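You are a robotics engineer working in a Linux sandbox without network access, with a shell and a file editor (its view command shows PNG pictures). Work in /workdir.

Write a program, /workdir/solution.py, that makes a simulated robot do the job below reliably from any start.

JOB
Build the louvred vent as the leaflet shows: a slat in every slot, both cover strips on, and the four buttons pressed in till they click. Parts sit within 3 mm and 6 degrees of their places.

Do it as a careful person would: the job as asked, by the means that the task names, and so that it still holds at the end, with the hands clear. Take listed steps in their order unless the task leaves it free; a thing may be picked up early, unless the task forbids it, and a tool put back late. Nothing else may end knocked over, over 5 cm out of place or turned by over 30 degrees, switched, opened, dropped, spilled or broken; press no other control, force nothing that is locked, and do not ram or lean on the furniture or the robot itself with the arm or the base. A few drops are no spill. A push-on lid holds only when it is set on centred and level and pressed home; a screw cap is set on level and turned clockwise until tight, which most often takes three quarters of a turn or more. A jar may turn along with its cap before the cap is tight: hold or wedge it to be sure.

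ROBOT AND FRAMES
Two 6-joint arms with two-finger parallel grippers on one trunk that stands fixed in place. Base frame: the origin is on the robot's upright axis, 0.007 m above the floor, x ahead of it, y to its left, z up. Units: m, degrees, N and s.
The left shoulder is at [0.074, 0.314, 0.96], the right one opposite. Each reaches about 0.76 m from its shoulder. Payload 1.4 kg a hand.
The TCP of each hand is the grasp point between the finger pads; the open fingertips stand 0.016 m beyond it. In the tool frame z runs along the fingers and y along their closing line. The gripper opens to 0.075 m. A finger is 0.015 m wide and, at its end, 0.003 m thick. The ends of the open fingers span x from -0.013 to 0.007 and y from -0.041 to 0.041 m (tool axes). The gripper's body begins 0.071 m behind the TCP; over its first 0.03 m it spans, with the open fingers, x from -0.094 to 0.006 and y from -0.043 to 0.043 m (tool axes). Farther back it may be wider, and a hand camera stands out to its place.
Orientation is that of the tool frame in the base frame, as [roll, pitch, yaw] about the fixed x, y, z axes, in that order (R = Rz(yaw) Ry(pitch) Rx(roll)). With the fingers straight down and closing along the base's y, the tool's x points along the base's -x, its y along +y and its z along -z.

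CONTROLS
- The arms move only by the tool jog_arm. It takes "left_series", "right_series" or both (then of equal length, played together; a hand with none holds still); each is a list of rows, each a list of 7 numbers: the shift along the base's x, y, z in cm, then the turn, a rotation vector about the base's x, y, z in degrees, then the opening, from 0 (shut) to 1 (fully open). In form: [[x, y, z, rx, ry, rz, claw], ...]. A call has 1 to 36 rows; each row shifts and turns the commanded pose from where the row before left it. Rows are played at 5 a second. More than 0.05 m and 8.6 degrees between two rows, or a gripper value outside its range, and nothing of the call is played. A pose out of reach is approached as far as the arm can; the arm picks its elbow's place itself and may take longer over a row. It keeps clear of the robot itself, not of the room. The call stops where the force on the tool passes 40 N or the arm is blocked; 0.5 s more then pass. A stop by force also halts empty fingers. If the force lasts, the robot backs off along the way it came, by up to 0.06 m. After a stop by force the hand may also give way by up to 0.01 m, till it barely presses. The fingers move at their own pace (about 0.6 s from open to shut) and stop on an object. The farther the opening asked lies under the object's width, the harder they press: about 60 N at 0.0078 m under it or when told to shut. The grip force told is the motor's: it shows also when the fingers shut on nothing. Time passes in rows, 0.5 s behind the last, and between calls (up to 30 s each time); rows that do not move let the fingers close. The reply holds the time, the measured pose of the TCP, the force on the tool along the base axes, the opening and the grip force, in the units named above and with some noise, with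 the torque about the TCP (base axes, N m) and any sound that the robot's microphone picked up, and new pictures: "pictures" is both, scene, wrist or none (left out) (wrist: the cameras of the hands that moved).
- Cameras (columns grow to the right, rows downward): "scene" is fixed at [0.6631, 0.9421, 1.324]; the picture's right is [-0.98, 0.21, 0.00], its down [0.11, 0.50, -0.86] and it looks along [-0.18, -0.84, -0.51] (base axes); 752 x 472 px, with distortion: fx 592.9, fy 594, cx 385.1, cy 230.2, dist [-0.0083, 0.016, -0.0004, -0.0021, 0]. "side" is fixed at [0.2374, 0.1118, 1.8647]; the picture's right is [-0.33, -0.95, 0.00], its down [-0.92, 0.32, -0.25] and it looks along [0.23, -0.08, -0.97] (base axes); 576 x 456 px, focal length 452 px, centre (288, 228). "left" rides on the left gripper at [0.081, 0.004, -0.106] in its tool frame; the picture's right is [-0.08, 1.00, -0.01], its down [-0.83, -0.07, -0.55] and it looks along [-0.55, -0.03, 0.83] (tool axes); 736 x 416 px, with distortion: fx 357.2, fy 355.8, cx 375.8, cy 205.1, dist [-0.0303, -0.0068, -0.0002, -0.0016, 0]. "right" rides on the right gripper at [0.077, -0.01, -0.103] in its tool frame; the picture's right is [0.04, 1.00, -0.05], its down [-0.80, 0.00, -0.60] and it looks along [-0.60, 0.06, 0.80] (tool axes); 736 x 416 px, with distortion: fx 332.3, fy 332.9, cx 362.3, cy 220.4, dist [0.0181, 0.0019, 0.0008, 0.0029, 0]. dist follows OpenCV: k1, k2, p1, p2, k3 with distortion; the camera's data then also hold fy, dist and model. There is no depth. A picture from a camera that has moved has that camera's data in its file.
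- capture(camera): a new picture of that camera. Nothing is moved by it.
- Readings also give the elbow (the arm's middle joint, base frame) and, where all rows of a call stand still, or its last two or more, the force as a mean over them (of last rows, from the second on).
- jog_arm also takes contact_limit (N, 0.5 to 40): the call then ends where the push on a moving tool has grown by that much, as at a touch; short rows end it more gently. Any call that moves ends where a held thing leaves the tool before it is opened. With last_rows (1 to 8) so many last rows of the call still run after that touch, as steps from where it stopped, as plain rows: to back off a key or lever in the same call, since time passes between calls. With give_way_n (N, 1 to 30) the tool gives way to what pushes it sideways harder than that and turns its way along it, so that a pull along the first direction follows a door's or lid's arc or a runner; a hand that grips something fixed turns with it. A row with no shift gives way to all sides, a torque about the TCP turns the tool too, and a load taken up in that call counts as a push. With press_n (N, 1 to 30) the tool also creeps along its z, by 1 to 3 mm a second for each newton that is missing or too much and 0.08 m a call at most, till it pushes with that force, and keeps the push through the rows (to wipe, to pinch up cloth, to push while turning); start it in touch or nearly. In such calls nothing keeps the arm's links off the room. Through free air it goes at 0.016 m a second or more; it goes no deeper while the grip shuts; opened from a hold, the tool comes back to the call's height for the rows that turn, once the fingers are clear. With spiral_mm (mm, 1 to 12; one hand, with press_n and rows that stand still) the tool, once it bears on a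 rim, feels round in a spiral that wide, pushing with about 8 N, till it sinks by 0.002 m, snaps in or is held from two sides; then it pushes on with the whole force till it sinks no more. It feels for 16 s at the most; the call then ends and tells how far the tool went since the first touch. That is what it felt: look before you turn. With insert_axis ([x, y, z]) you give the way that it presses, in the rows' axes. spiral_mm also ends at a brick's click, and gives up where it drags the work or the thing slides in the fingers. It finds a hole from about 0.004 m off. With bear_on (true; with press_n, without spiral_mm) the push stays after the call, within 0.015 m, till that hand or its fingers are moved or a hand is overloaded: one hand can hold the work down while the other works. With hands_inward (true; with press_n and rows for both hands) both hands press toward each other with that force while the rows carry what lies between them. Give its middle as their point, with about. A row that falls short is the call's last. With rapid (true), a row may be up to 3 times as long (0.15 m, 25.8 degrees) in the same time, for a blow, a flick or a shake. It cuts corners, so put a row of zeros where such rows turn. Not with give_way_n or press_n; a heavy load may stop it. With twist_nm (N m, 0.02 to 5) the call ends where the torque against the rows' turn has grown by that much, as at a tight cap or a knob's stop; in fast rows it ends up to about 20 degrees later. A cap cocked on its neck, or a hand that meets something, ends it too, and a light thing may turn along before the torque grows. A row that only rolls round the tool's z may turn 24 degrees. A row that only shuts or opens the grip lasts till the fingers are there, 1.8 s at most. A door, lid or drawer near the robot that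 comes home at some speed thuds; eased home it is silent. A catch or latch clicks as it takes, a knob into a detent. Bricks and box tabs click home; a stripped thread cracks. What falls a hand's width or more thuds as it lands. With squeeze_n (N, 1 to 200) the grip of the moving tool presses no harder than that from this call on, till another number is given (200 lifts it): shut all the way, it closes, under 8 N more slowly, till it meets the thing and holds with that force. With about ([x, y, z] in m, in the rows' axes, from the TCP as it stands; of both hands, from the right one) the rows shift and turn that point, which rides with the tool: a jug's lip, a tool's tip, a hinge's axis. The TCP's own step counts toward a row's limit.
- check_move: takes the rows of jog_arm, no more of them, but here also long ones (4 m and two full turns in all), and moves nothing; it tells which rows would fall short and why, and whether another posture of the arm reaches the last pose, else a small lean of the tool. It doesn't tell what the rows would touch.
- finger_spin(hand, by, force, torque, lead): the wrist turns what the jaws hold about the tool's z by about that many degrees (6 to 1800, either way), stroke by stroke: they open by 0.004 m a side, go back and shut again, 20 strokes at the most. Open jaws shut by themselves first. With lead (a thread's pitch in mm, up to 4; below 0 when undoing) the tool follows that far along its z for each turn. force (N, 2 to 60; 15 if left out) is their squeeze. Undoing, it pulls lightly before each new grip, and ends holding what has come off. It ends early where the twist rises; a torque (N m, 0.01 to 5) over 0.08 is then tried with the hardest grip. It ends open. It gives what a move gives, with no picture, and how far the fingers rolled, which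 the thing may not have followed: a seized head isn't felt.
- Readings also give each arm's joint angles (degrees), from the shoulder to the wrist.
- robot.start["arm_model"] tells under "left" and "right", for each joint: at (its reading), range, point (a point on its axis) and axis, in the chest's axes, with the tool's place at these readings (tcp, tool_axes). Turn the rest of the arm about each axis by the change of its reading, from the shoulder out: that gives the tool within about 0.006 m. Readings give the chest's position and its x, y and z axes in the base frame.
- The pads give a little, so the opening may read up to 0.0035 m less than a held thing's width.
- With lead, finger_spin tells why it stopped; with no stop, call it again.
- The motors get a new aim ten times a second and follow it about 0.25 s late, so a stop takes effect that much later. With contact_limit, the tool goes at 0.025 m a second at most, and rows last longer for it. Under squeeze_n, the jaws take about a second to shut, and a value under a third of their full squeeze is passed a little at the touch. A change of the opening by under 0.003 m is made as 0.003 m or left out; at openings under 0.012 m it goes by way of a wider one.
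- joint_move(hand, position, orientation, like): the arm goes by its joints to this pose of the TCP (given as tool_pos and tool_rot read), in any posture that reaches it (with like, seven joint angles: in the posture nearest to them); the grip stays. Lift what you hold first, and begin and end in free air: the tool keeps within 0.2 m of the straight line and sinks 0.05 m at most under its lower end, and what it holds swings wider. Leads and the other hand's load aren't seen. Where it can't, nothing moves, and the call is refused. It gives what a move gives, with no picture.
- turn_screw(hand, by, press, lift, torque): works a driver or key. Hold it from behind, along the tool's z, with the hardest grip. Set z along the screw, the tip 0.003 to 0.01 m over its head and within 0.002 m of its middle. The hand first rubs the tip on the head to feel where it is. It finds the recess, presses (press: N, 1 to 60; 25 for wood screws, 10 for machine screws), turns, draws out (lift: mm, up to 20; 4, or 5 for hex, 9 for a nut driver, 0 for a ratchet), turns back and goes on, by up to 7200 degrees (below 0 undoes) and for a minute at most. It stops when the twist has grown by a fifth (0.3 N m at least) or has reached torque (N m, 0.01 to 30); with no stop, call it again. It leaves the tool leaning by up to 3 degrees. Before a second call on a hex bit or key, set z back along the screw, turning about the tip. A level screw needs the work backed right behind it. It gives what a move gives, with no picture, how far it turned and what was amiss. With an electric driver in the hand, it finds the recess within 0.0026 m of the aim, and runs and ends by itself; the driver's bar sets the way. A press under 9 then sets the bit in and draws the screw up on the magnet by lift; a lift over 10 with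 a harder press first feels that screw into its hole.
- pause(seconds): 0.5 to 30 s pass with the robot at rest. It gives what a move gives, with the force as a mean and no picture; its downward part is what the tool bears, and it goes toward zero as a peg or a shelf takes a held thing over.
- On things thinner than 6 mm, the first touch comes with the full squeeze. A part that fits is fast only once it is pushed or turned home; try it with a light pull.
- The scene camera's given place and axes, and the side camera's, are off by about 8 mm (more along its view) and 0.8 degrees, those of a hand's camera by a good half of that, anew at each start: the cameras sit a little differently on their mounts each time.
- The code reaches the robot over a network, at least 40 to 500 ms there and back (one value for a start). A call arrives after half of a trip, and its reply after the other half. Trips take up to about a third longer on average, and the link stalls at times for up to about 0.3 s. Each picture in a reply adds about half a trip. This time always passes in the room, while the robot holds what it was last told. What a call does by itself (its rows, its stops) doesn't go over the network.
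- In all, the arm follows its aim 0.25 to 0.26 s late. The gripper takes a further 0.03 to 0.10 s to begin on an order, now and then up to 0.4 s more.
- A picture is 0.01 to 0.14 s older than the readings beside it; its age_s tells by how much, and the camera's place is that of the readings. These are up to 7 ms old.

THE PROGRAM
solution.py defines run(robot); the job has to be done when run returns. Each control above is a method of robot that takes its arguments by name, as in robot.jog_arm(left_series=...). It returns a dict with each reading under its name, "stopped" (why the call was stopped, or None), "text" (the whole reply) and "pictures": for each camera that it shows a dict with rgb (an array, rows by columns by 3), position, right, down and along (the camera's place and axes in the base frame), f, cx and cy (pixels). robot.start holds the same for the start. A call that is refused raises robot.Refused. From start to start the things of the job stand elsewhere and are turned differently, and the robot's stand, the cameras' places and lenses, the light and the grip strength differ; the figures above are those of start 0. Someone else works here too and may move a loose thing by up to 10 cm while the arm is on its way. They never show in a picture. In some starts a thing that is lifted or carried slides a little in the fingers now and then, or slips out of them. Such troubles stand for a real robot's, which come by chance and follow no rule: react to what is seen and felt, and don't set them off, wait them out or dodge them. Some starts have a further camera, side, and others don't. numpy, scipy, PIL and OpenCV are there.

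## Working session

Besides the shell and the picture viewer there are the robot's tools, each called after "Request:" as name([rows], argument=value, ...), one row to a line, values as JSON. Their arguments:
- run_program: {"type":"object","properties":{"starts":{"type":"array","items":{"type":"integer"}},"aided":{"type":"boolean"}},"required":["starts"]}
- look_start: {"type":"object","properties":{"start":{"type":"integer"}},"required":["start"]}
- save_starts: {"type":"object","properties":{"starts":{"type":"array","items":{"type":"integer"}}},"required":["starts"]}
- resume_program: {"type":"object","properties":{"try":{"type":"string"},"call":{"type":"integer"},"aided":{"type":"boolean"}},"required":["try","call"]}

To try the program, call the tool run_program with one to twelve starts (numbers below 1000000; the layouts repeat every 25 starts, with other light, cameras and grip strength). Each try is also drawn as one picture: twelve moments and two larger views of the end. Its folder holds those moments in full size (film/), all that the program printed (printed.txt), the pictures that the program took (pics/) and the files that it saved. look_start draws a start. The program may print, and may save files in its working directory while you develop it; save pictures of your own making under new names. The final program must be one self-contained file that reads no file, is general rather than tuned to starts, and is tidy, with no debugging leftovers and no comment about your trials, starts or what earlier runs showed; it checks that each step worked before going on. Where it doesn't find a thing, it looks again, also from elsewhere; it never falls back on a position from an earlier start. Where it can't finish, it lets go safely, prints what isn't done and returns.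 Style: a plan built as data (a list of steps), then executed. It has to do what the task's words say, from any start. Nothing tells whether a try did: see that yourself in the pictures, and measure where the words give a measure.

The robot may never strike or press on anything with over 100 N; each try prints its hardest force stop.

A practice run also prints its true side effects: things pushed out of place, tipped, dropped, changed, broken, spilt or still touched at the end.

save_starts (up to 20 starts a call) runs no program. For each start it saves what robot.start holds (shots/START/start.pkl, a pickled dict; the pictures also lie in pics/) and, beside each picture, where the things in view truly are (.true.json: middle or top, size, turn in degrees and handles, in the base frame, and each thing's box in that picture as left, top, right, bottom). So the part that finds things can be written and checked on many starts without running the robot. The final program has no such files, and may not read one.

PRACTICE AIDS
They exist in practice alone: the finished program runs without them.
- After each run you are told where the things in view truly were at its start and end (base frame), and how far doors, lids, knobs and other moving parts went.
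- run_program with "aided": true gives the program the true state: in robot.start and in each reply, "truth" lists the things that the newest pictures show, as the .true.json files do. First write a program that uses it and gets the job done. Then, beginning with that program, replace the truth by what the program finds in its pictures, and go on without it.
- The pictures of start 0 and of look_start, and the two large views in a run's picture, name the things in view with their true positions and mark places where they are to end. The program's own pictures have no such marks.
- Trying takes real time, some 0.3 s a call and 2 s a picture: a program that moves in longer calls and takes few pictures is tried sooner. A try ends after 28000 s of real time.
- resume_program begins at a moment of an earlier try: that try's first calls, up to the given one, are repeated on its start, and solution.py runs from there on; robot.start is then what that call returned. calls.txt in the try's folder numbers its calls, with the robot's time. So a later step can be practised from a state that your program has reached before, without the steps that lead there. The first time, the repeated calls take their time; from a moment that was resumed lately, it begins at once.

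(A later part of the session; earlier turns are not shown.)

```bash
cd /workdir && cat dev/src/g_cell.py dev/src/h_survey.py dev/src/h_take.py
```

```text
# ---------------------------------------------------------------- the work cell

class Setback(Exception):
    """A step did not work out; it may be tried again."""


class Part(Body):
    """A loose part. Its place may be unknown; its seat is where it was seen fitted."""

    def __init__(self, kind, place, known=True):
        super().__init__(kind.shape, place)
        self.kind, self.known, self.seat = kind, known, None


def between_pads(grip):
    """A held part's pose on the tool once the pads have centred and squared it."""
    normal = grip[:3, np.abs(grip[1, :3]).argmax()]
    normal = normal * np.sign(normal[1])
    touch = FINGERTIP * MM
    touch = touch - normal * ((touch - grip[:3, 3]) @ normal)
    return pose(touch * [1, 0, 1]) @ pose(rotation=rot(np.cross(normal, Y))) @ pose(-touch) @ grip


class Cell:
    """The robot, the jig and the parts. All poses are true ones, in the jig's axes."""

    def __init__(self, robot):
        self.robot = robot
        self.hands = self.left, self.right = [Hand(name, robot.start) for name in ("left", "right")]
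        self.calibration = Calibration(self.hands)
        self.fixtures = [Body(FRAME), Body(JIG)]
        self.parts = ([Part(SLATS, place) for place in RACK_PLACES]
                      + [Part(STRIPS, pose(STRIP_STORE), known=False) for _ in STRIP_PLACES]
                      + [Part(BUTTONS, place) for place in BLOCK_PLACES])
        self.clicks = 0

    def other(self, hand):
        return self.right if hand is self.left else self.left

    def tool(self, hand):
        return self.calibration.tool(hand)

    def shoulder(self, hand):
        return carry(inv(self.calibration.jig), hand.points[0])

    def joints_for(self, hand, tool, near=None):
        """The joints that come nearest to a pose."""
        joints, miss = self.calibration.joints_for(hand, tool, 0.5 * DEG, near)
        if miss > 0.025:
            raise Setback(f"a pose is out of the {hand.name} hand's reach")
        return joints

    def reaches(self, hand, *tools, margin=4 * DEG):
        return all(self.calibration.joints_for(hand, tool, margin)[1] < 1e-4 for tool in tools)

    def filled(self, seat):
        return any(part.seat is seat for part in self.parts)

    def bodies(self, without=()):
        return self.fixtures + [part for part in self.parts if part.known and part not in without]

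    def obstacles(self, hand, without=()):
        other = self.other(hand)
        return self.bodies((hand.part, *without)) + gripper(self.tool(other), other.gap) + [Body(BACKDROP)]

    def moving(self, hand, tool, gap=None):
        load = [Body(hand.part.shape, tool @ hand.grip)] if hand.part else []
        return gripper(tool, hand.gap if gap is None else gap) + load

    def has_room(self, tool, gap, part):
        """Whether the fingers fit there, with the part between them, and the palm keeps clear of everything."""
        *fingers, palm = gripper(tool, gap)
        leeway = 0.005 if part in (self.left.part, self.right.part) else 0.0
        return (clearance(fingers, self.bodies([part])) > -0.002 - leeway
                and clearance([palm], self.bodies([part] if leeway else [])) > 0.004 - leeway)

    # ------------------------------------------------------------ moving

    def take_in(self, reply):
        for hand in self.hands:
            hand.read(reply)
            if hand.part:
                hand.part.place = self.tool(hand) @ hand.grip
        self.clicks += len(re.findall("heard:.*(snap|click)", reply["text"]))
        return reply

    def send(self, hand, rows):
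        """Plays rows; raises if they were cut short or a held part has gone."""
        for first in range(0, len(rows), 36):
            series = {hand.name + "_series": rows[first:first + 36]}
            reply = self.take_in(self.robot.jog_arm(pictures="none", **series))
            if reply["stopped"] or "out of reach" in reply["text"]:
                hand.lose_aim()
                self.take_in(self.robot.pause(seconds=0.5))
                self.check_grips()
                raise Setback(f"the {hand.name} hand was stopped: {reply['stopped']}")
            self.check_grips()

    def check_grips(self):
        for hand in self.hands:
            if hand.part and hand.gap < 0.3 * hand.width:
                part, hand.part = hand.part, None
                part.known = self.other(hand).part is part
                hand.lose_aim()
                raise Setback(f"a {part.kind.name} slipped out of the {hand.name} hand")

    def anchor(self, hand):
        """Gives the arm an absolute command, so that its aim is known exactly."""
        hand.lose_aim()
        self.take_in(self.robot.joint_move(
            hand=hand.name, position=hand.told[:3, 3].tolist(), like=np.degrees(np.insert(hand.aim, 2, 0)).tolist(),
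            orientation=Rotation.from_matrix(hand.told[:3, :3]).as_euler("xyz", degrees=True).tolist()))
        hand.adrift = False

    def push_offset(self, hand, joints, force, point):
        """How far past its place each joint must be aimed for a point of the tool to push with this force."""
        tool, jacobian = hand.jacobian(joints)
        force = self.calibration.jig[:3, :3] @ force
        return jacobian.T @ np.r_[force, np.cross(tool[:3, :3] @ point, force)] / STIFFNESS

    def lead(self, hand, *stages, pace=0.15, rest=1):
        """Leads the tool through stages: a pose, or a pose, a force to push with and where on the tool."""
        aims, joints = [], hand.joints
        for stage in stages:
            tool, *push = stage if isinstance(stage, tuple) else (stage,)
            before, joints = joints, self.joints_for(hand, tool, joints)
            aims.append(hand.aim_for(joints, before) + (self.push_offset(hand, joints, *push) if push else 0))
        self.send(hand, [row for aim in aims for row in hand.rows_to(aim, pace)] + hand.still(rest))

    def miss(self, hand, tool, points, scale):
        """The worst distance of these points of the tool from where they should be."""
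        return np.linalg.norm((carry(self.tool(hand), points) - carry(tool, points)) * scale, axis=1).max()

    def settle(self, hand, tool, tolerance, points=((0, 0, 0),), scale=(1, 1, 1), tries=6):
        """Corrects the pose until the joints' friction leaves it close enough."""
        for attempt in range(tries):
            if self.miss(hand, tool, points, scale) < tolerance * (1 + 0.6 * attempt / tries):
                return
            short = self.joints_for(hand, tool, hand.joints) - hand.joints
            hand.trim = hand.trim + 0.25 * short * min(1, 1.5 * DEG / np.abs(short).max())
            self.lead(hand, tool)

    def relax(self, hand):
        """Takes all push off the tool."""
        self.send(hand, hand.rows_to(hand.joints, 0.5) + hand.still())

    def room_along(self, hand, route):
        """The least clearance on the way through these postures, less what is wanted away from its two ends."""
        obstacles, worst = self.obstacles(hand), 1.0
        ends = [self.calibration.tool(hand, route[i]) for i in (0, -1)]
        rooms = [min(clearance(self.moving(hand, end), obstacles), 0.005) - 0.003 for end in ends]
        for a, b in zip(route, route[1:]):
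            for share in np.linspace(0, 1, 3 + int(np.abs(b - a).max() / (3 * DEG)))[1:]:
                tool = self.calibration.tool(hand, a + (b - a) * share)
                wanted = min(room + 0.25 * np.linalg.norm((tool - end)[:3, 3]) for room, end in zip(rooms, ends))
                worst = min(worst, clearance(self.moving(hand, tool), obstacles) - min(wanted, 0.02))
        return worst

    def best_route(self, hand, tool):
        """The room on a way to a pose that rises and draws back as far as needed, and that way's postures."""
        goal, here = self.joints_for(hand, tool), self.tool(hand)
        routes = []
        for steps in ((0, 0), (0, 1), (1, 0), (1, 1), (0, 2), (2, 0), (2, 2), (1, 3), (3, 1), (3, 3), (4, 4)):
            route = [hand.joints, goal]
            for n, end in zip(steps, (here, tool)):
                back = unit((self.shoulder(hand) - end[:3, 3]) * [1, 1, 0])
                via = pose(Z * 0.04 * min(n, 3) + back * 0.012 * n * (n - 1)) @ end
                route[-1:-1] = [self.calibration.joints_for(hand, via, 2 * DEG)[0]] if n else []
            routes.append((self.room_along(hand, route), route))
            if routes[-1][0] > 0:
                break
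        return max(routes, key=lambda entry: entry[0])

    def travel(self, hand, tool, gap=None, may_ask_way=True):
        """Goes to a pose through free air; if the other hand is in the way, that one is parked first."""
        room, route = self.best_route(hand, tool)
        if room < -0.003 and may_ask_way:
            self.park(self.other(hand), may_ask_way=False)
            room, route = self.best_route(hand, tool)
        if room < -0.015:
            raise Setback(f"the {hand.name} hand has no free way")
        if gap is not None:
            hand.claw = gap / FULL_GAP
        hand.trim = np.zeros(6)
        route[-1] = hand.aim_for(route[-1], route[-2])
        self.send(hand, [row for joints in route[1:] for row in hand.rows_to(joints, 0.8)] + hand.still())
        if hand.adrift and clearance(self.moving(hand, self.tool(hand)), self.obstacles(hand)) > 0.02:
            self.anchor(hand)

    def go_by_readings(self, hand, tool):
        """Goes straight to a pose in the base frame; for high poses, while the jig's place isn't known."""
        joints, _ = hand.solve(tool, hand.posture_toward(tool[:3, 3]), hand.limits + [[3 * DEG], [-3 * DEG]])
        hand.claw = 1.0
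        self.send(hand, hand.rows_to(joints, 0.8) + hand.still())
        if hand.adrift:
            self.anchor(hand)

    def park(self, hand, may_ask_way=True):
        """Draws a hand back, high and to its own side."""
        tool = pose((0.3, 0.4 * hand.side, 0.98), pointing(0, 8))
        if not self.calibration.knows(hand):
            self.go_by_readings(hand, tool)
        elif np.linalg.norm(hand.reading[:3, 3] - tool[:3, 3]) > 0.06:
            self.travel(hand, inv(self.calibration.jig) @ tool, may_ask_way=may_ask_way)

    def shift(self, hand, *vectors, pace=0.3):
        """Moves the tool along straight legs, as far as the arm reaches."""
        here, joints, rows = self.tool(hand), hand.joints, []
        for total in np.cumsum(vectors, axis=0):
            before, joints = joints, self.calibration.joints_for(hand, pose(total) @ here, 0.5 * DEG, joints)[0]
            rows += hand.rows_to(hand.aim_for(joints, before), pace)
        self.send(hand, rows)

    def set_gap(self, hand, gap):
        hand.claw = min(1.0, gap / FULL_GAP)
        self.send(hand, hand.still(2))

    def grip(self, hand, part):
        """Shuts the fingers on a part and checks that it is between them."""
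        grip, opened = inv(self.tool(hand)) @ part.place, hand.gap
        width = part.kind.size[np.abs(grip[1, :3]).argmax()]
        self.set_gap(hand, 0.0)
        if not width - 0.0045 < hand.gap < width + 0.002:
            self.set_gap(hand, opened)
            return False
        hand.part, hand.width, hand.grip = part, width, between_pads(inv(self.tool(hand)) @ part.place)
        return True

    def release(self, hand, spare):
        hand.part = None
        self.set_gap(hand, hand.width + spare)

    # ------------------------------------------------------------ seeing

    def view(self, hand):
        picture = self.robot.capture(camera=hand.name)["pictures"][hand.name]
        place, covariance = self.calibration.expect(hand)
        screens = [Body(body.shape, inv(place) @ body.place)
                   for each in self.hands for body in gripper(self.tool(each), each.gap)]
        view = View(picture, hand.palette, place, covariance, screens)
        view.hand = hand
        return view

    def measure(self, views, part=None, doubt=None, tries=1):
        """Fits fresh views, and a part within its doubt; gives the share of the part's edges that was found."""
        if part:
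            part.covariance = doubt
        unsure = max(np.trace(view.covariance[:3, :3]) for view in views) > (2.5 * MM) ** 2
        reaches = (28, 10, 6, 3) if unsure else (20, 10, 5, 3) if tries > 5 else (12, 6, 3)
        fit = best_fit(views, self.bodies(), reaches, max(tries, 6 * unsure), plenty=0.6)
        for view in views:
            counts, shares = np.array([fit.support(body, view) for body in self.fixtures]).T
            if counts.sum() > 250 and counts @ shares > 0.45 * counts.sum():
                self.calibration.add(view.hand, view.place, fit.uncertainty(view))
                view.palette.learn(view, [body for body in self.bodies() if fit.support(body, view)[1] > 0.2])
        if part:
            part.covariance = None
            for hand in self.hands:
                if hand.part is part:
                    hand.grip = inv(self.tool(hand)) @ part.place
            count, share = fit.support(part)
            return share * min(1.0, count / 12)

    def look(self, hand):
        view = self.view(hand)
        self.measure([view])
        return view

    def sight(self, hands, part, doubt):
        """Looks for a part near where it should be, more widely if need be; tells whether it is there."""
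        expected, best = part.place, (0.0, part.place)
        for scale, tries in ((1, 4), (3, 16)):
            part.place = expected
            share = self.measure([self.view(hand) for hand in hands], part, doubt * scale ** 2, tries)
            best = max(best, (share - 0.03 * (scale - 1), part.place), key=lambda entry: entry[0])
            if share > 0.45:
                break
        part.place = best[1] if best[0] > 0.3 else expected
        for hand in self.hands:
            if hand.part is part:
                hand.grip = inv(self.tool(hand)) @ part.place
        return best[0] > 0.3

    def vantage(self, hand, points, yaw, pitch, distance):
        """A free pose, near the wished one, from which the hand's camera sees these points."""
        middle, camera = np.mean(points, axis=0), hand.camera_on_tool()
        obstacles, best = self.obstacles(hand), (-1e9, None)
        changes = itertools.product((0, -20, 20, -40, 40, -65, 65), (0, -12, 12, -24, 24), (0, 0.04, 0.09, 0.15))
        for cost, change in sorted((np.linalg.norm(np.divide(c, (50, 30, 0.08))), c) for c in changes):
            if -cost < best[0]:
                break
            turn = pointing(yaw + change[0], pitch + change[1])
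            tool = pose(middle - turn @ (camera[:3, 3] + SIGHT * (distance + change[2])), turn)
            if not self.reaches(hand, tool) or clearance(self.moving(hand, tool, FULL_GAP), obstacles) < 0.025:
                continue
            eye = tool @ camera
            rays = np.asarray(points) - eye[:3, 3]
            local = rays @ eye[:3, :3]
            depth = cast(obstacles + gripper(tool, FULL_GAP), eye[:3, 3], unit(rays))[0]
            framed = np.all(np.abs(local[:, :2]) < local[:, 2:] * FIELD, axis=1)
            seen = framed & (depth > np.linalg.norm(rays, axis=1) - 4 * MM)
            best = max(best, (-cost - 6 * np.mean(~seen), tool), key=lambda entry: entry[0])
        if best[1] is None:
            raise Setback(f"the {hand.name} hand has no place to look from")
        return best[1]

    def watch(self, hand, points, yaw, pitch, distance):
        """Brings a free hand's camera to bear on some points; its yaw counts toward the other arm."""
        self.travel(hand, self.vantage(hand, points, -yaw * hand.side, pitch, distance), gap=FULL_GAP)


# ---------------------------------------------------------------- finding the jig

STRETCHED = np.radians([60, 33, 66, 90, 0])


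def sight_jig(cell, hand):
    """Finds the jig in an overview, knowing nothing of its place."""
    for x, y, yaw in ((0.37, 0.17, -10), (0.36, 0.08, 0), (0.35, 0.24, -25), (0.4, 0.0, -15)):
        cell.go_by_readings(hand, pose((x, y * hand.side, 0.97), pointing(yaw * hand.side, 5)))
        view = cell.view(hand)
        view.screens = gripper(inv(hand.camera_on_tool()), hand.gap)
        view.place = told = cell.calibration.jig @ view.place
        view.covariance, found = spread(15, 3), []
        for guess in guess_jig(view):
            view.place = inv(guess) @ told
            fit = best_fit([view], cell.bodies(), (32, 24, 8, 4), 2)
            count, share = fit.support()
            found.append((share * min(1, count / 600), view.place, fit.uncertainty(view)))
        support, view.place, covariance = max(found, key=lambda entry: entry[0])
        if support > 0.5:
            cell.calibration.add(hand, view.place, covariance)
            hand.palette.learn(view, cell.bodies())
            return
    raise Setback(f"the {hand.name} camera doesn't show the jig")


def survey(cell):
    """Finds the jig with each hand, then looks at it from several sides to learn the arms' errors."""
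    for hand in (cell.left, cell.right):
        cell.park(cell.other(hand))
        if not cell.calibration.knows(hand):
            sight_jig(cell, hand)
        for y, yaw, pitch, distance in ((0.12, 15, 10, 0.3), (0.03, 60, 20, 0.27), (0.02, 90, 30, 0.22),
                                        (0.24, -15, 15, 0.24), (0.15, 0, 30, 0.22)):
            cell.watch(hand, [(0, y * hand.side, 0.05)], yaw, pitch, distance)
            cell.look(hand)
        heading = hand.posture_toward(cell.calibration.jig[:3, 3])[0]
        cell.travel(hand, cell.calibration.tool(hand, np.r_[heading, STRETCHED]))
        cell.look(hand)


# ---------------------------------------------------------------- finding, taking and pressing parts

SEAT_TOLERANCE = 2.2 * MM


def sweep(cell, spot):
    """Views of a spot's surroundings from several sides, by the hand on that side."""
    hand = cell.left if spot[1] > 0.05 else cell.right
    marks = np.array(spot) + [(x, y, 0) for x in (-0.1, 0, 0.1) for y in (-0.05, 0.05)]
    cell.park(cell.other(hand))
    views = []
    for yaw, pitch, distance in ((0, 0, 0.3), (75, 10, 0.28), (-50, 10, 0.28)):
        cell.watch(hand, marks, yaw, pitch, distance)
        views.append(cell.look(hand))
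        views[-1].covariance = spread(0.5, 0.1)
    return views


def recognise(cell, part, views):
    """Searches the views for a part; on success its place is known again."""
    found, last = [], part.place
    free = [(0.0, seat) for seat in part.kind.seats if not cell.filled(seat)]
    for score, place in guess_places(views, cell.bodies(), part.kind) + free[:1]:
        part.place, part.covariance = place, spread(6, 4)
        count, share = best_fit(views, cell.bodies() + [part], (20, 10, 5, 3), 3, plenty=0.6).support(part)
        found.append((share * min(1, count / 60) + 0.05 * score, part.place))
        if found[-1][0] > 0.68:
            break
    merit, place = max(found, key=lambda entry: entry[0])
    part.known, part.covariance = merit > 0.45, None
    part.place = place if part.known else last


def find_lost(cell):
    """Looks for all parts whose places are unknown: where they were last, then all over the board."""
    lost, views = [part for part in cell.parts if not part.known], []
    if not lost:
        return
    last = np.clip(lost[0].place[:3, 3], (-0.08, -0.33, 0.02), (0.06, 0.33, 0.02))
    for spot in (last, (0, 0, 0.03), (-0.03, -0.24, 0.01), (-0.03, 0.24, 0.01), (-0.1, -0.1, 0), (-0.1, 0.1, 0)):
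        views += sweep(cell, spot)
        for part in lost:
            if not part.known:
                recognise(cell, part, views)
        if all(part.known for part in lost):
            return
    raise Setback(f"a {next(part for part in lost if not part.known).kind.name} is not to be seen")


def next_loose(cell, kind, seat):
    """The part of this kind to fit next: the loose one nearest to the seat."""
    for hand in cell.hands:
        if hand.part and hand.part.kind is kind:
            return hand.part
    find_lost(cell)
    loose = [part for part in cell.parts if part.kind is kind and part.seat is None]
    return min(loose, key=lambda part: np.linalg.norm((part.place - seat)[:3, 3]))


def take(cell, hand, part, grasp, gap, out=Z):
    """Looks at a part from close by, grips it and draws it out along one of its own axes."""
    if clearance(gripper(part.place @ grasp, FULL_GAP), gripper(cell.tool(cell.other(hand)), FULL_GAP), 0.1) < 0.1:
        cell.park(cell.other(hand))
    cell.travel(hand, part.place @ pose(out * 0.045) @ grasp, gap)
    if not cell.sight([hand], part, spread(1.5, 0.7)):
        part.known = False
        raise Setback(f"a {part.kind.name} is not where it was")
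    tool, way = part.place @ grasp, part.place[:3, :3] @ out
    cell.lead(hand, pose(way * 0.025) @ tool, tool, pace=0.3)
    cell.settle(hand, tool, 1.6 * MM, tries=4)
    held = cell.grip(hand, part)
    cell.shift(hand, way * 0.025, Z * 0.025)
    if not held:
        raise Setback(f"the fingers missed the {part.kind.name}")


def check_seat(cell, hands, part, seat, doubt):
    """Looks whether a part that was let go lies in its seat; gives how far it is off."""
    part.place = seat
    if not cell.sight(hands, part, doubt):
        part.known = False
        raise Setback(f"the {part.kind.name} is not in its place")
    return part.kind.apart(part.place, seat)


def press_on(cell, point, forces):
    """Pushes straight down on a point with shut fingertips, harder and harder, until something clicks."""
    for pitch, hand in itertools.product(range(10, 50, 4), cell.hands):
        reach = point - cell.shoulder(hand)
        turn = pointing(np.arctan2(reach[1], reach[0]) / DEG, pitch)
        tool = pose(point - turn @ FINGERTIP * MM, turn)
        if cell.reaches(hand, tool, pose(Z * 0.03) @ tool):
            break
    else:
        raise Setback("no hand reaches the place to press on")
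    cell.park(cell.other(hand))
    cell.travel(hand, pose(Z * 0.03) @ tool, gap=0.0)
    cell.look(hand)
    cell.lead(hand, pose(Z * 0.003) @ tool)
    cell.settle(hand, pose(Z * 0.003) @ tool, 0.9 * MM, [FINGERTIP * MM], (1, 1, 0.4))
    clicked = push_down(cell, hand, tool, FINGERTIP * MM, forces)
    cell.shift(hand, Z * 0.04)
    cell.set_gap(hand, 0.04)
    return hand, clicked


def push_down(cell, hand, tool, point, forces):
    """Pushes down with one force after another until a click is heard, then eases off."""
    heard = cell.clicks
    for force in forces:
        cell.lead(hand, (tool, -Z * force, point), pace=0.3, rest=3)
        if cell.clicks > heard:
            break
    cell.lead(hand, tool, pace=0.4)
    return cell.clicks > heard


def circling(radius):
    return [radius * np.array([np.cos(a), np.sin(a)]) for a in np.arange(7) * np.pi / 3]
```

```bash
cd /workdir && cat dev/src/i_slats.py dev/src/j_strips.py dev/src/k_buttons.py dev/src/z_plan.py
```

```text
# ---------------------------------------------------------------- slats
# A slat's own axes: x along it, y through its faces, z toward the edge by which it is held.

SLAT_CORNERS = np.array([(x, 0, z) for x in (-1, 1) for z in (-1, 1)]) * SLAT_SIZE / 2 * MM


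def edge_grasp(lean, along, depth=16):
    """The tool's pose on a slat held by its faces at a long edge, leaning along it."""
    turn = pointing(0, lean)
    return pose((np.array([along, 0, SLAT_SIZE[2] / 2 - depth]) - turn @ FINGERTIP) * MM, turn)


def width_grasp(lean, along):
    """The tool's pose on a slat that lies flat and is held across its width."""
    turn = rot(-X * np.pi / 2) @ pointing(0, lean)
    return pose((np.array([along, -SLAT_SIZE[1] / 2, 0]) - turn @ FINGERTIP) * MM, turn)


def held_doubt(hand):
    """How a held part may have slid and turned between the pads."""
    axes = hand.part.place[:3, :3] @ hand.grip[:3, :3].T
    return spread(np.array([2.5, 1.0, 2.5]), np.array([1.0, 2.5, 1.0]), axes)


def fetch_slat(cell, slat):
    """Lifts a slat: by its edge where it stands or leans, else across its width."""
    grasps = [(edge_grasp(lean, along, depth), 0.024, Z)
              for depth in (16, 10) for along in (-20, -45, 15) for lean in (22, 28, 34, 41, 12, 0)]
    grasps += [(width_grasp(lean, along), 0.056, Y) for along in (32, -48) for lean in (20, 28, 36, 44, 10, 0)]
    for (grasp, gap, out), hand, turn in itertools.product(grasps, cell.hands, HALF_TURNS):
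        place = slat.place @ turn
        tool, hover = place @ grasp, place @ pose(out * 0.045) @ grasp
        if (place[:3, :3] @ out)[2] > 0.45 and cell.reaches(hand, tool, hover) and cell.has_room(tool, gap, slat):
            slat.place = place
            return take(cell, hand, slat, grasp, gap, out)
    raise Setback("no hand can take the slat as it lies")


def slat_stage(slot, far_up, along, off_wall, tilt):
    """A slat's pose with its far lower corner so far (mm) from its home, and its near end raised by tilt."""
    corner = SLAT_CORNERS[2]
    return slot @ pose(corner + np.array([along, off_wall, far_up]) * MM, rot(Y * tilt * DEG)) @ pose(-corner)


def fits_slot(cell, grasp, slot, margin):
    """Whether the right hand can insert a slat that it holds so."""
    tip = carry(grasp, FINGERTIP * MM)
    tools = [slat_stage(slot, *stage) @ grasp for stage in ((54, 0, 7, 3), (18, 0, 0, 0))]
    return (abs(grasp[1, 1]) > 0.9 and grasp[2, 2] < 0 and abs(tip[0]) < 0.045 and tip[2] > -0.004
            and cell.reaches(cell.right, *tools, margin=margin))


def plan_meeting(cell, giver, slot):
    """The taker's grasp, the slat's place in the air, and the half turn from the giver's axes to the taker's."""
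    taker = cell.other(giver)
    middle = carry(inv(cell.calibration.jig), (0.53, 0.02, 0.75)) * [1, 1, 0] + Z * 0.18
    for along, margin, lean in itertools.product((-8, -25, 10, -38), (20, 12, 5), (22, 27, 32, 37, 42)):
        grasp = edge_grasp(lean, along)
        if taker is cell.right and not fits_slot(cell, grasp, slot, margin * DEG):
            continue
        turns = [turn for turn in HALF_TURNS
                 if clearance(gripper(turn @ grasp, 0.03), gripper(inv(giver.grip), giver.gap)) > 0.003]
        for ahead, yaw, roll, turn in itertools.product((0, 0.05), (0, 20, -20), (90, 65, 115), turns):
            place = pose(middle + (X + Z) * ahead, rot(Z * yaw * DEG) @ rot(-X * taker.side * roll * DEG))
            held = place @ turn @ inv(giver.grip)
            if (cell.reaches(giver, held) and cell.reaches(taker, place @ grasp, place @ pose(Z * 0.07) @ grasp)
                    and clearance(gripper(held, FULL_GAP) + gripper(place @ grasp, FULL_GAP),
                                  cell.bodies([giver.part])) > 0.02):
                return grasp, place, turn
    raise Setback("the hands cannot pass the slat")


def hand_over(cell, giver, slot):
    """The other hand takes the slat in the air, by a long edge."""
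    taker, slat = cell.other(giver), giver.part
    grasp, meeting, turn = plan_meeting(cell, giver, slot)
    giver.grip, slat.place = giver.grip @ turn, slat.place @ turn
    waiting = meeting @ pose(Z * 0.07) @ grasp
    if clearance(gripper(waiting, FULL_GAP), cell.moving(giver, cell.tool(giver)), 0.05) < 0.05:
        cell.park(giver)
    cell.travel(taker, waiting, gap=0.06)
    cell.travel(giver, meeting @ inv(giver.grip))
    cell.lead(taker, slat.place @ pose(Z * 0.04) @ grasp, pace=0.4)
    if not cell.sight(cell.hands, slat, held_doubt(giver)):
        raise Setback(f"the slat in the {giver.name} hand was not made out")
    tool = slat.place @ grasp
    taker.claw = 0.03 / FULL_GAP
    cell.lead(taker, slat.place @ pose(Z * 0.025) @ grasp, tool, pace=0.3)
    cell.settle(taker, tool, 1.5 * MM, tries=3)
    if not cell.grip(taker, slat):
        cell.shift(taker, slat.place[:3, 2] * 0.05)
        raise Setback(f"the {taker.name} hand missed the slat")
    cell.release(giver, 0.025)
    out = -cell.tool(giver)[:3, 2]
    out = unit(out - slat.place[:3, 0] * (out @ slat.place[:3, 0]))
    cell.shift(giver, out * 0.035, (Y * giver.side + Z * 0.4) * 0.06, pace=0.6)


def insert_slat(cell, slot):
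    """Dips the far corner into its slot, slides it against the slot's end, then swings the near end in."""
    hand, slat = cell.right, cell.right.part
    stop = 30 if slot is SLOT_PLACES[0] else 18     # at the first slot the end rail is in the fingers' way

    def stage(far_up, along, off_wall, tilt, push=(0, 0, 0)):
        place = slat_stage(slot, far_up, along, off_wall, tilt)
        return place @ inv(hand.grip), slot[:3, :3] @ push, carry(hand.grip, SLAT_CORNERS[2])

    cell.travel(hand, stage(62, -2.3, 14, 3)[0])
    marks = np.r_[carry(slat.place, SLAT_CORNERS), carry(slot, SLAT_CORNERS[[1, 3]] + [0, 0.02, 0.01])]
    cell.watch(cell.left, marks, 70, 18, 0.22)
    if not cell.sight(cell.hands, slat, held_doubt(hand)):
        raise Setback("the slat in the right hand was not made out")
    if not fits_slot(cell, inv(hand.grip), slot, 0.0):
        raise Setback("the slat has slid in the fingers")
    hover = stage(50.5, -2.3, 5.2, 3)
    cell.lead(hand, hover)
    cell.settle(hand, hover[0], 1.1 * MM, carry(hand.grip, SLAT_CORNERS[[0, 2]]), (1, 0.7, 0.5))
    cell.lead(hand, stage(43, -2.3, -0.6, 3), stage(41, 1.5, -0.8, 3, (1.2, 0, 0)),
              stage(35, 1.0, -0.8, 1.5, (1.2, 0, 0)), stage(stop, 0.5, -0.3, 0.3), pace=0.08)
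    for sway in (1, -1, 1, -1, None):
        heights = carry(inv(slot) @ slat.place, SLAT_CORNERS[[0, 2]])[:, 2] / MM + SLAT_SIZE[2] / 2
        if heights.max() < stop + 4.5:
            break
        if sway is None:
            cell.shift(hand, -SLOT_DOWN * 0.012, Z * 0.015)
            raise Setback("the slat did not enter its slot")
        cell.lead(hand, stage(heights[1] - 2, 0, 0, 0, (1.5 * sway, 0.5 * sway, -1.5)), stage(stop, 0, 0, 0), pace=0.08)
    cell.relax(hand)
    cell.release(hand, 0.008)
    cell.shift(hand, -SLOT_DOWN * 0.025, Z * 0.03)


def fit_slat(cell, slot):
    slat = next_loose(cell, SLATS, slot)
    hands, doubt = cell.hands, spread(np.array([0.5, 0.4, 6]), np.array([0.7, 1, 0.2]), slot[:3, :3])
    if SLATS.apart(slat.place, slot) > 12 * MM:
        if not (cell.left.part or cell.right.part):
            fetch_slat(cell, slat)
        if cell.right.part and not fits_slot(cell, inv(cell.right.grip), slot, 0.0):
            hand_over(cell, cell.right, slot)
        if cell.left.part:
            hand_over(cell, cell.left, slot)
        insert_slat(cell, slot)
    else:
        ends = carry(slat.place, [(x, 0, 0.02 * np.sign(slat.place[2, 2])) for x in (-0.04, 0.04)])
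        hands = [press_on(cell, ends[ends[:, 2].argmax()], (2, 5))[0]]
    if check_seat(cell, hands, slat, slot, doubt) > SEAT_TOLERANCE:
        raise Setback("the slat is not home")
    slat.seat = slat.place = slot


# ---------------------------------------------------------------- cover strips
# A strip's own axes: x across it, y along it, z up through its holes.

PIN_HOLES = np.array([(0, y, -STRIP_SIZE[2] / 2) for y in (-PIN_Y, PIN_Y)]) * MM
STRIP_GAP = 0.043


def flat_grasp(lean, along):
    """The tool's pose on a strip held across its width, leaning along it."""
    turn = pointing(90, lean)
    return pose((np.array([0, along, -STRIP_SIZE[2] / 2]) - turn @ FINGERTIP) * MM, turn)


def strip_stage(seat, tilt, up, aside=(0, 0)):
    """A strip's pose with its holes so far (mm) over the frame and its far edge raised by tilt."""
    pivot = Z * STRIP_SIZE[2] / 2 * MM
    return pose(seat[:3, 3] - pivot + np.r_[aside, up] * MM, rot(-Y * tilt * DEG) @ seat[:3, :3]) @ pose(pivot)


def lowest_stage(tilt):
    """How high the holes still are (mm) when the lower edge of a tilted strip meets the frame."""
    return STRIP_SIZE[0] / 2 * np.sin(tilt * DEG) + 0.5


def laying(cell, hand, strip, grasp, seat, margin):
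    """The least tilt, and the seat's way round, with which the hand can lay a strip held so; or None."""
    for tilt, turned in itertools.product((0, 7, 12, 16, 20, 24, 28, 32, 36), (seat, seat @ HALF_TURNS[3])):
        tools = [strip_stage(turned, tilt, up) @ grasp for up in (lowest_stage(tilt), 26)]
        if cell.reaches(hand, *tools, margin=margin) and cell.has_room(tools[0], 0.038, strip):
            return tilt, turned


def taking(cell, hand, strip, grasp):
    """The strip's place, turned so that the hand can take it with this grasp; or None."""
    for place in (strip.place @ turn for turn in HALF_TURNS):
        tool = place @ grasp
        if place[2, 2] > 0.5 and cell.reaches(hand, tool, pose(Z * 0.045) @ tool) and cell.has_room(tool, STRIP_GAP, strip):
            return place


def fetch_strip(cell, strip, seat):
    """Lifts a strip with the hand and the grasp that can lay it flattest."""
    choices = []
    for hand, along, lean in itertools.product(cell.hands, (-35, -65, -90, -110), (20, 27, 33, 39)):
        grasp = flat_grasp(lean, along)
        place = taking(cell, hand, strip, grasp)
        way = None if place is None else laying(cell, hand, strip, grasp, seat, 5 * DEG)
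        if way:
            choices.append((way[0] - 0.12 * along + 0.05 * lean, hand, grasp, place))
    if not choices:
        raise Setback("no hand can bring the strip to its place")
    _, hand, grasp, strip.place = min(choices, key=lambda entry: entry[0])
    take(cell, hand, strip, grasp, STRIP_GAP)


def lay_strip(cell, hand, seat):
    """Lowers the held strip over its pins, feeling round for them if it lands on their tips."""
    strip, other = hand.part, cell.other(hand)

    def stage(up, aside=(0, 0), push=0.0):
        return strip_stage(turned, tilt, up, aside) @ inv(hand.grip), -Z * push, hand.grip[:3, 3]

    def way():
        found = (laying(cell, hand, strip, inv(hand.grip), seat, 3 * DEG)
                 or laying(cell, hand, strip, inv(hand.grip), seat, 0.5 * DEG))
        if not found:
            raise Setback("the strip has slid in the fingers")
        return found

    cell.park(other)
    tilt, turned = way()
    cell.travel(hand, stage(24)[0])
    marks = carry(seat, [(0, y * other.side, z) for y in (0.02, 0.055, 0.09, 0.13) for z in (0.006, 0.03)])
    cell.watch(other, marks, 45, 15, 0.2)
    if not cell.sight(cell.hands, strip, held_doubt(hand)):
        raise Setback("the strip in the hand was not made out")
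    tilt, turned = way()
    low = lowest_stage(tilt)
    cell.lead(hand, stage(13))
    cell.settle(hand, stage(13)[0], 1.0 * MM, carry(hand.grip, PIN_HOLES), (1, 1, 0.4))
    cell.lead(hand, stage(8), stage(low, push=0.7), pace=0.08)
    for radius in (1.5, 2.5, 3.5, None):
        if carry(strip.place, PIN_HOLES)[:, 2].max() / MM - FRAME_TOP < max(low + 1.5, 5):
            break
        if radius is None:
            cell.shift(hand, Z * 0.02)
            raise Setback("the strip did not go over its pins")
        cell.lead(hand, *(stage(low, aside, 0.5) for aside in circling(radius)), stage(low, push=0.7), pace=0.08)
    cell.relax(hand)
    cell.release(hand, 0.01)
    cell.shift(hand, Z * 0.015, Z * 0.03)


def fit_strip(cell, seat):
    strip, hands = next_loose(cell, STRIPS, seat), cell.hands
    held = cell.left.part or cell.right.part
    if held or np.linalg.norm((strip.place - seat)[:2, 3]) > 2 * MM or STRIPS.apart(strip.place, seat) > 8 * MM:
        if not held:
            fetch_strip(cell, strip, seat)
        lay_strip(cell, cell.left if cell.left.part else cell.right, seat)
    else:
        for y in (-0.035, 0.035):
            hands = [press_on(cell, carry(seat, (0, y, 0.005)), (3, 6))[0]]
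    if check_seat(cell, hands, strip, seat, spread(1.5, np.array([0.7, 2, 0.7]))) > SEAT_TOLERANCE:
        raise Setback("the strip is not home")
    strip.seat = strip.place = seat


# ---------------------------------------------------------------- buttons
# A button's own axes: z up along its stem, from the underside of its head.

GRIPPED_PUSHES = (3, 8, 12, 16)     # beyond these the pads slide on the head
FINGERTIP_PUSHES = (3, 9, 15, 19, 23, 26, 29)
BUTTON_GAP = 0.03


def head_grasp(pitch):
    """The tool's pose on a button's head, the fingertips just clear of what the head rests on."""
    turn = pointing(0, pitch)
    return pose((np.array([-1.5, 0, 2.5]) - turn @ FINGERTIP) * MM, turn)


def facing(cell, hand, button, place, grasp, margin):
    """A button's place, turned about its stem so that the hand can hold it there; None if it can't."""
    reach = place[:3, 3] - cell.shoulder(hand)
    heading = np.arctan2(reach[1], reach[0]) - np.arctan2(place[1, 0], place[0, 0])
    for turn in (0, -12, 12, -25, 25, -40, 40):
        turned = place @ pose(rotation=rot(Z * (heading + turn * DEG)))
        tool = turned @ grasp
        if cell.reaches(hand, tool, pose(Z * 0.03) @ tool, margin=margin) and cell.has_room(tool, BUTTON_GAP, button):
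            return turned


def fetch_button(cell, button, hole, margins=(22, 14, 8, 4)):
    """Lifts a button with the steepest grasp in which one hand also reaches the hole; False if none does."""
    for margin, pitch, hand in itertools.product(margins, (12, 18, 24, 29, 33, 37, 40, 43, 46, 48), cell.hands):
        grasp = head_grasp(pitch)
        if facing(cell, hand, button, hole, grasp, margin * DEG) is not None:
            place = facing(cell, hand, button, button.place, grasp, 4 * DEG)
            if place is not None:
                button.place = place
                take(cell, hand, button, grasp, BUTTON_GAP)
                return True
    return False


def enter_button(cell, hand, hole):
    """Lowers the held button's stem into a hole, feeling round for it if it lands on the rim."""
    button = hand.part

    def stage(up, aside=(0, 0), push=0.0):
        return pose(np.r_[aside, up] * MM) @ turned @ inv(hand.grip), -Z * push, hand.grip[:3, 3]

    turned = facing(cell, hand, button, hole, inv(hand.grip), 0.0)
    if turned is None:
        raise Setback("the button has slid in the fingers")
    cell.park(cell.other(hand))
    cell.travel(hand, stage(30)[0])
    if not cell.sight([hand], button, held_doubt(hand) / 2):
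        raise Setback("the button in the hand was not made out")
    hover = stage(BUTTON_STEM + 3)
    cell.lead(hand, hover)
    cell.settle(hand, hover[0], 1.0 * MM, carry(hand.grip, [-Z * BUTTON_STEM * MM]), (1, 1, 0.4))
    cell.lead(hand, stage(17), stage(10, push=0.7), pace=0.08)
    for radius in (1.5, 3.0, 4.0, None):
        if button.place[2, 3] - hole[2, 3] < 14 * MM:
            return stage(0)[0]
        if radius is None:
            cell.shift(hand, Z * 0.025)
            raise Setback("the button did not enter its hole")
        cell.lead(hand, *(stage(14, aside, 0.5) for aside in circling(radius)), stage(10, push=0.7), pace=0.08)


def set_button(cell, hole, pushes):
    """Puts the held button into a hole, pushes on it and lets go; tells whether it clicked."""
    hand = cell.left if cell.left.part else cell.right
    button = hand.part
    tool = enter_button(cell, hand, hole)
    clicked = bool(pushes) and push_down(cell, hand, tool, hand.grip[:3, 3], pushes)
    cell.relax(hand)
    cell.release(hand, 0.012)
    cell.shift(hand, Z * 0.015, Z * 0.03)
    check_seat(cell, [hand], button, hole, spread(np.array([0.3, 0.3, 2.5]), 0.1))
    return clicked


def fit_button(cell, seat):
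    button = next_loose(cell, BUTTONS, seat)
    held, clicked = cell.left.part or cell.right.part, False
    if held or np.linalg.norm((button.place - seat)[:2, 3]) > 2 * MM or BUTTONS.apart(button.place, seat) > 12 * MM:
        if not held and not fetch_button(cell, button, seat, (22, 14)):
            relay = next(hole for hole in BUTTON_PLACES[2:] if not cell.filled(hole))
            if not fetch_button(cell, button, relay):
                raise Setback("no hand can take the button as it lies")
            set_button(cell, relay, ())
            if not fetch_button(cell, button, seat):
                raise Setback("no hand can bring the button to its place")
        clicked = set_button(cell, seat, GRIPPED_PUSHES)
    if not clicked:
        hand, clicked = press_on(cell, seat[:3, 3] + Z * (BUTTON_TOP + 2) * MM, FINGERTIP_PUSHES)
        check_seat(cell, [hand], button, seat, spread(np.array([0.3, 0.3, 2.5]), 0.1))
    if not clicked:
        raise Setback("the button did not click")
    button.seat = button.place = seat


# ---------------------------------------------------------------- the plan

def clear_hands(cell):
    for hand in cell.hands:
        cell.park(hand)


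Step = collections.namedtuple("Step", "name action seat")

PLAN = [
    Step("find the jig", survey, None),
    Step("find the strips", find_lost, None),
    *(Step(f"slat {k}", fit_slat, seat) for k, seat in enumerate(SLOT_PLACES, 1)),
    *(Step(f"cover strip {k}", fit_strip, seat) for k, seat in enumerate(STRIP_PLACES, 1)),
    *(Step(f"button {k}", fit_button, seat) for k, seat in enumerate(BUTTON_PLACES, 1)),
    Step("clear the hands", clear_hands, None),
]
TRIES = 4


def carry_out(cell, plan):
    """Works on the first step that isn't done, again and again; gives the steps that are left."""
    done, tries = set(), collections.Counter()
    while True:
        left = [step for step in plan if not (step.name in done if step.seat is None else cell.filled(step.seat))]
        if not left or tries[left[0].name] == TRIES:
            return left
        name, action, seat = left[0]
        tries[name] += 1
        try:
            action(cell) if seat is None else action(cell, seat)
            done.add(name)
        except (Setback, cell.robot.Refused) as trouble:
            print(f"{name}: {trouble}")


def run(robot):
    left = carry_out(Cell(robot), PLAN)
    print("Not done: " + ", ".join(step.name for step in left) if left else "The vent is built.")
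```

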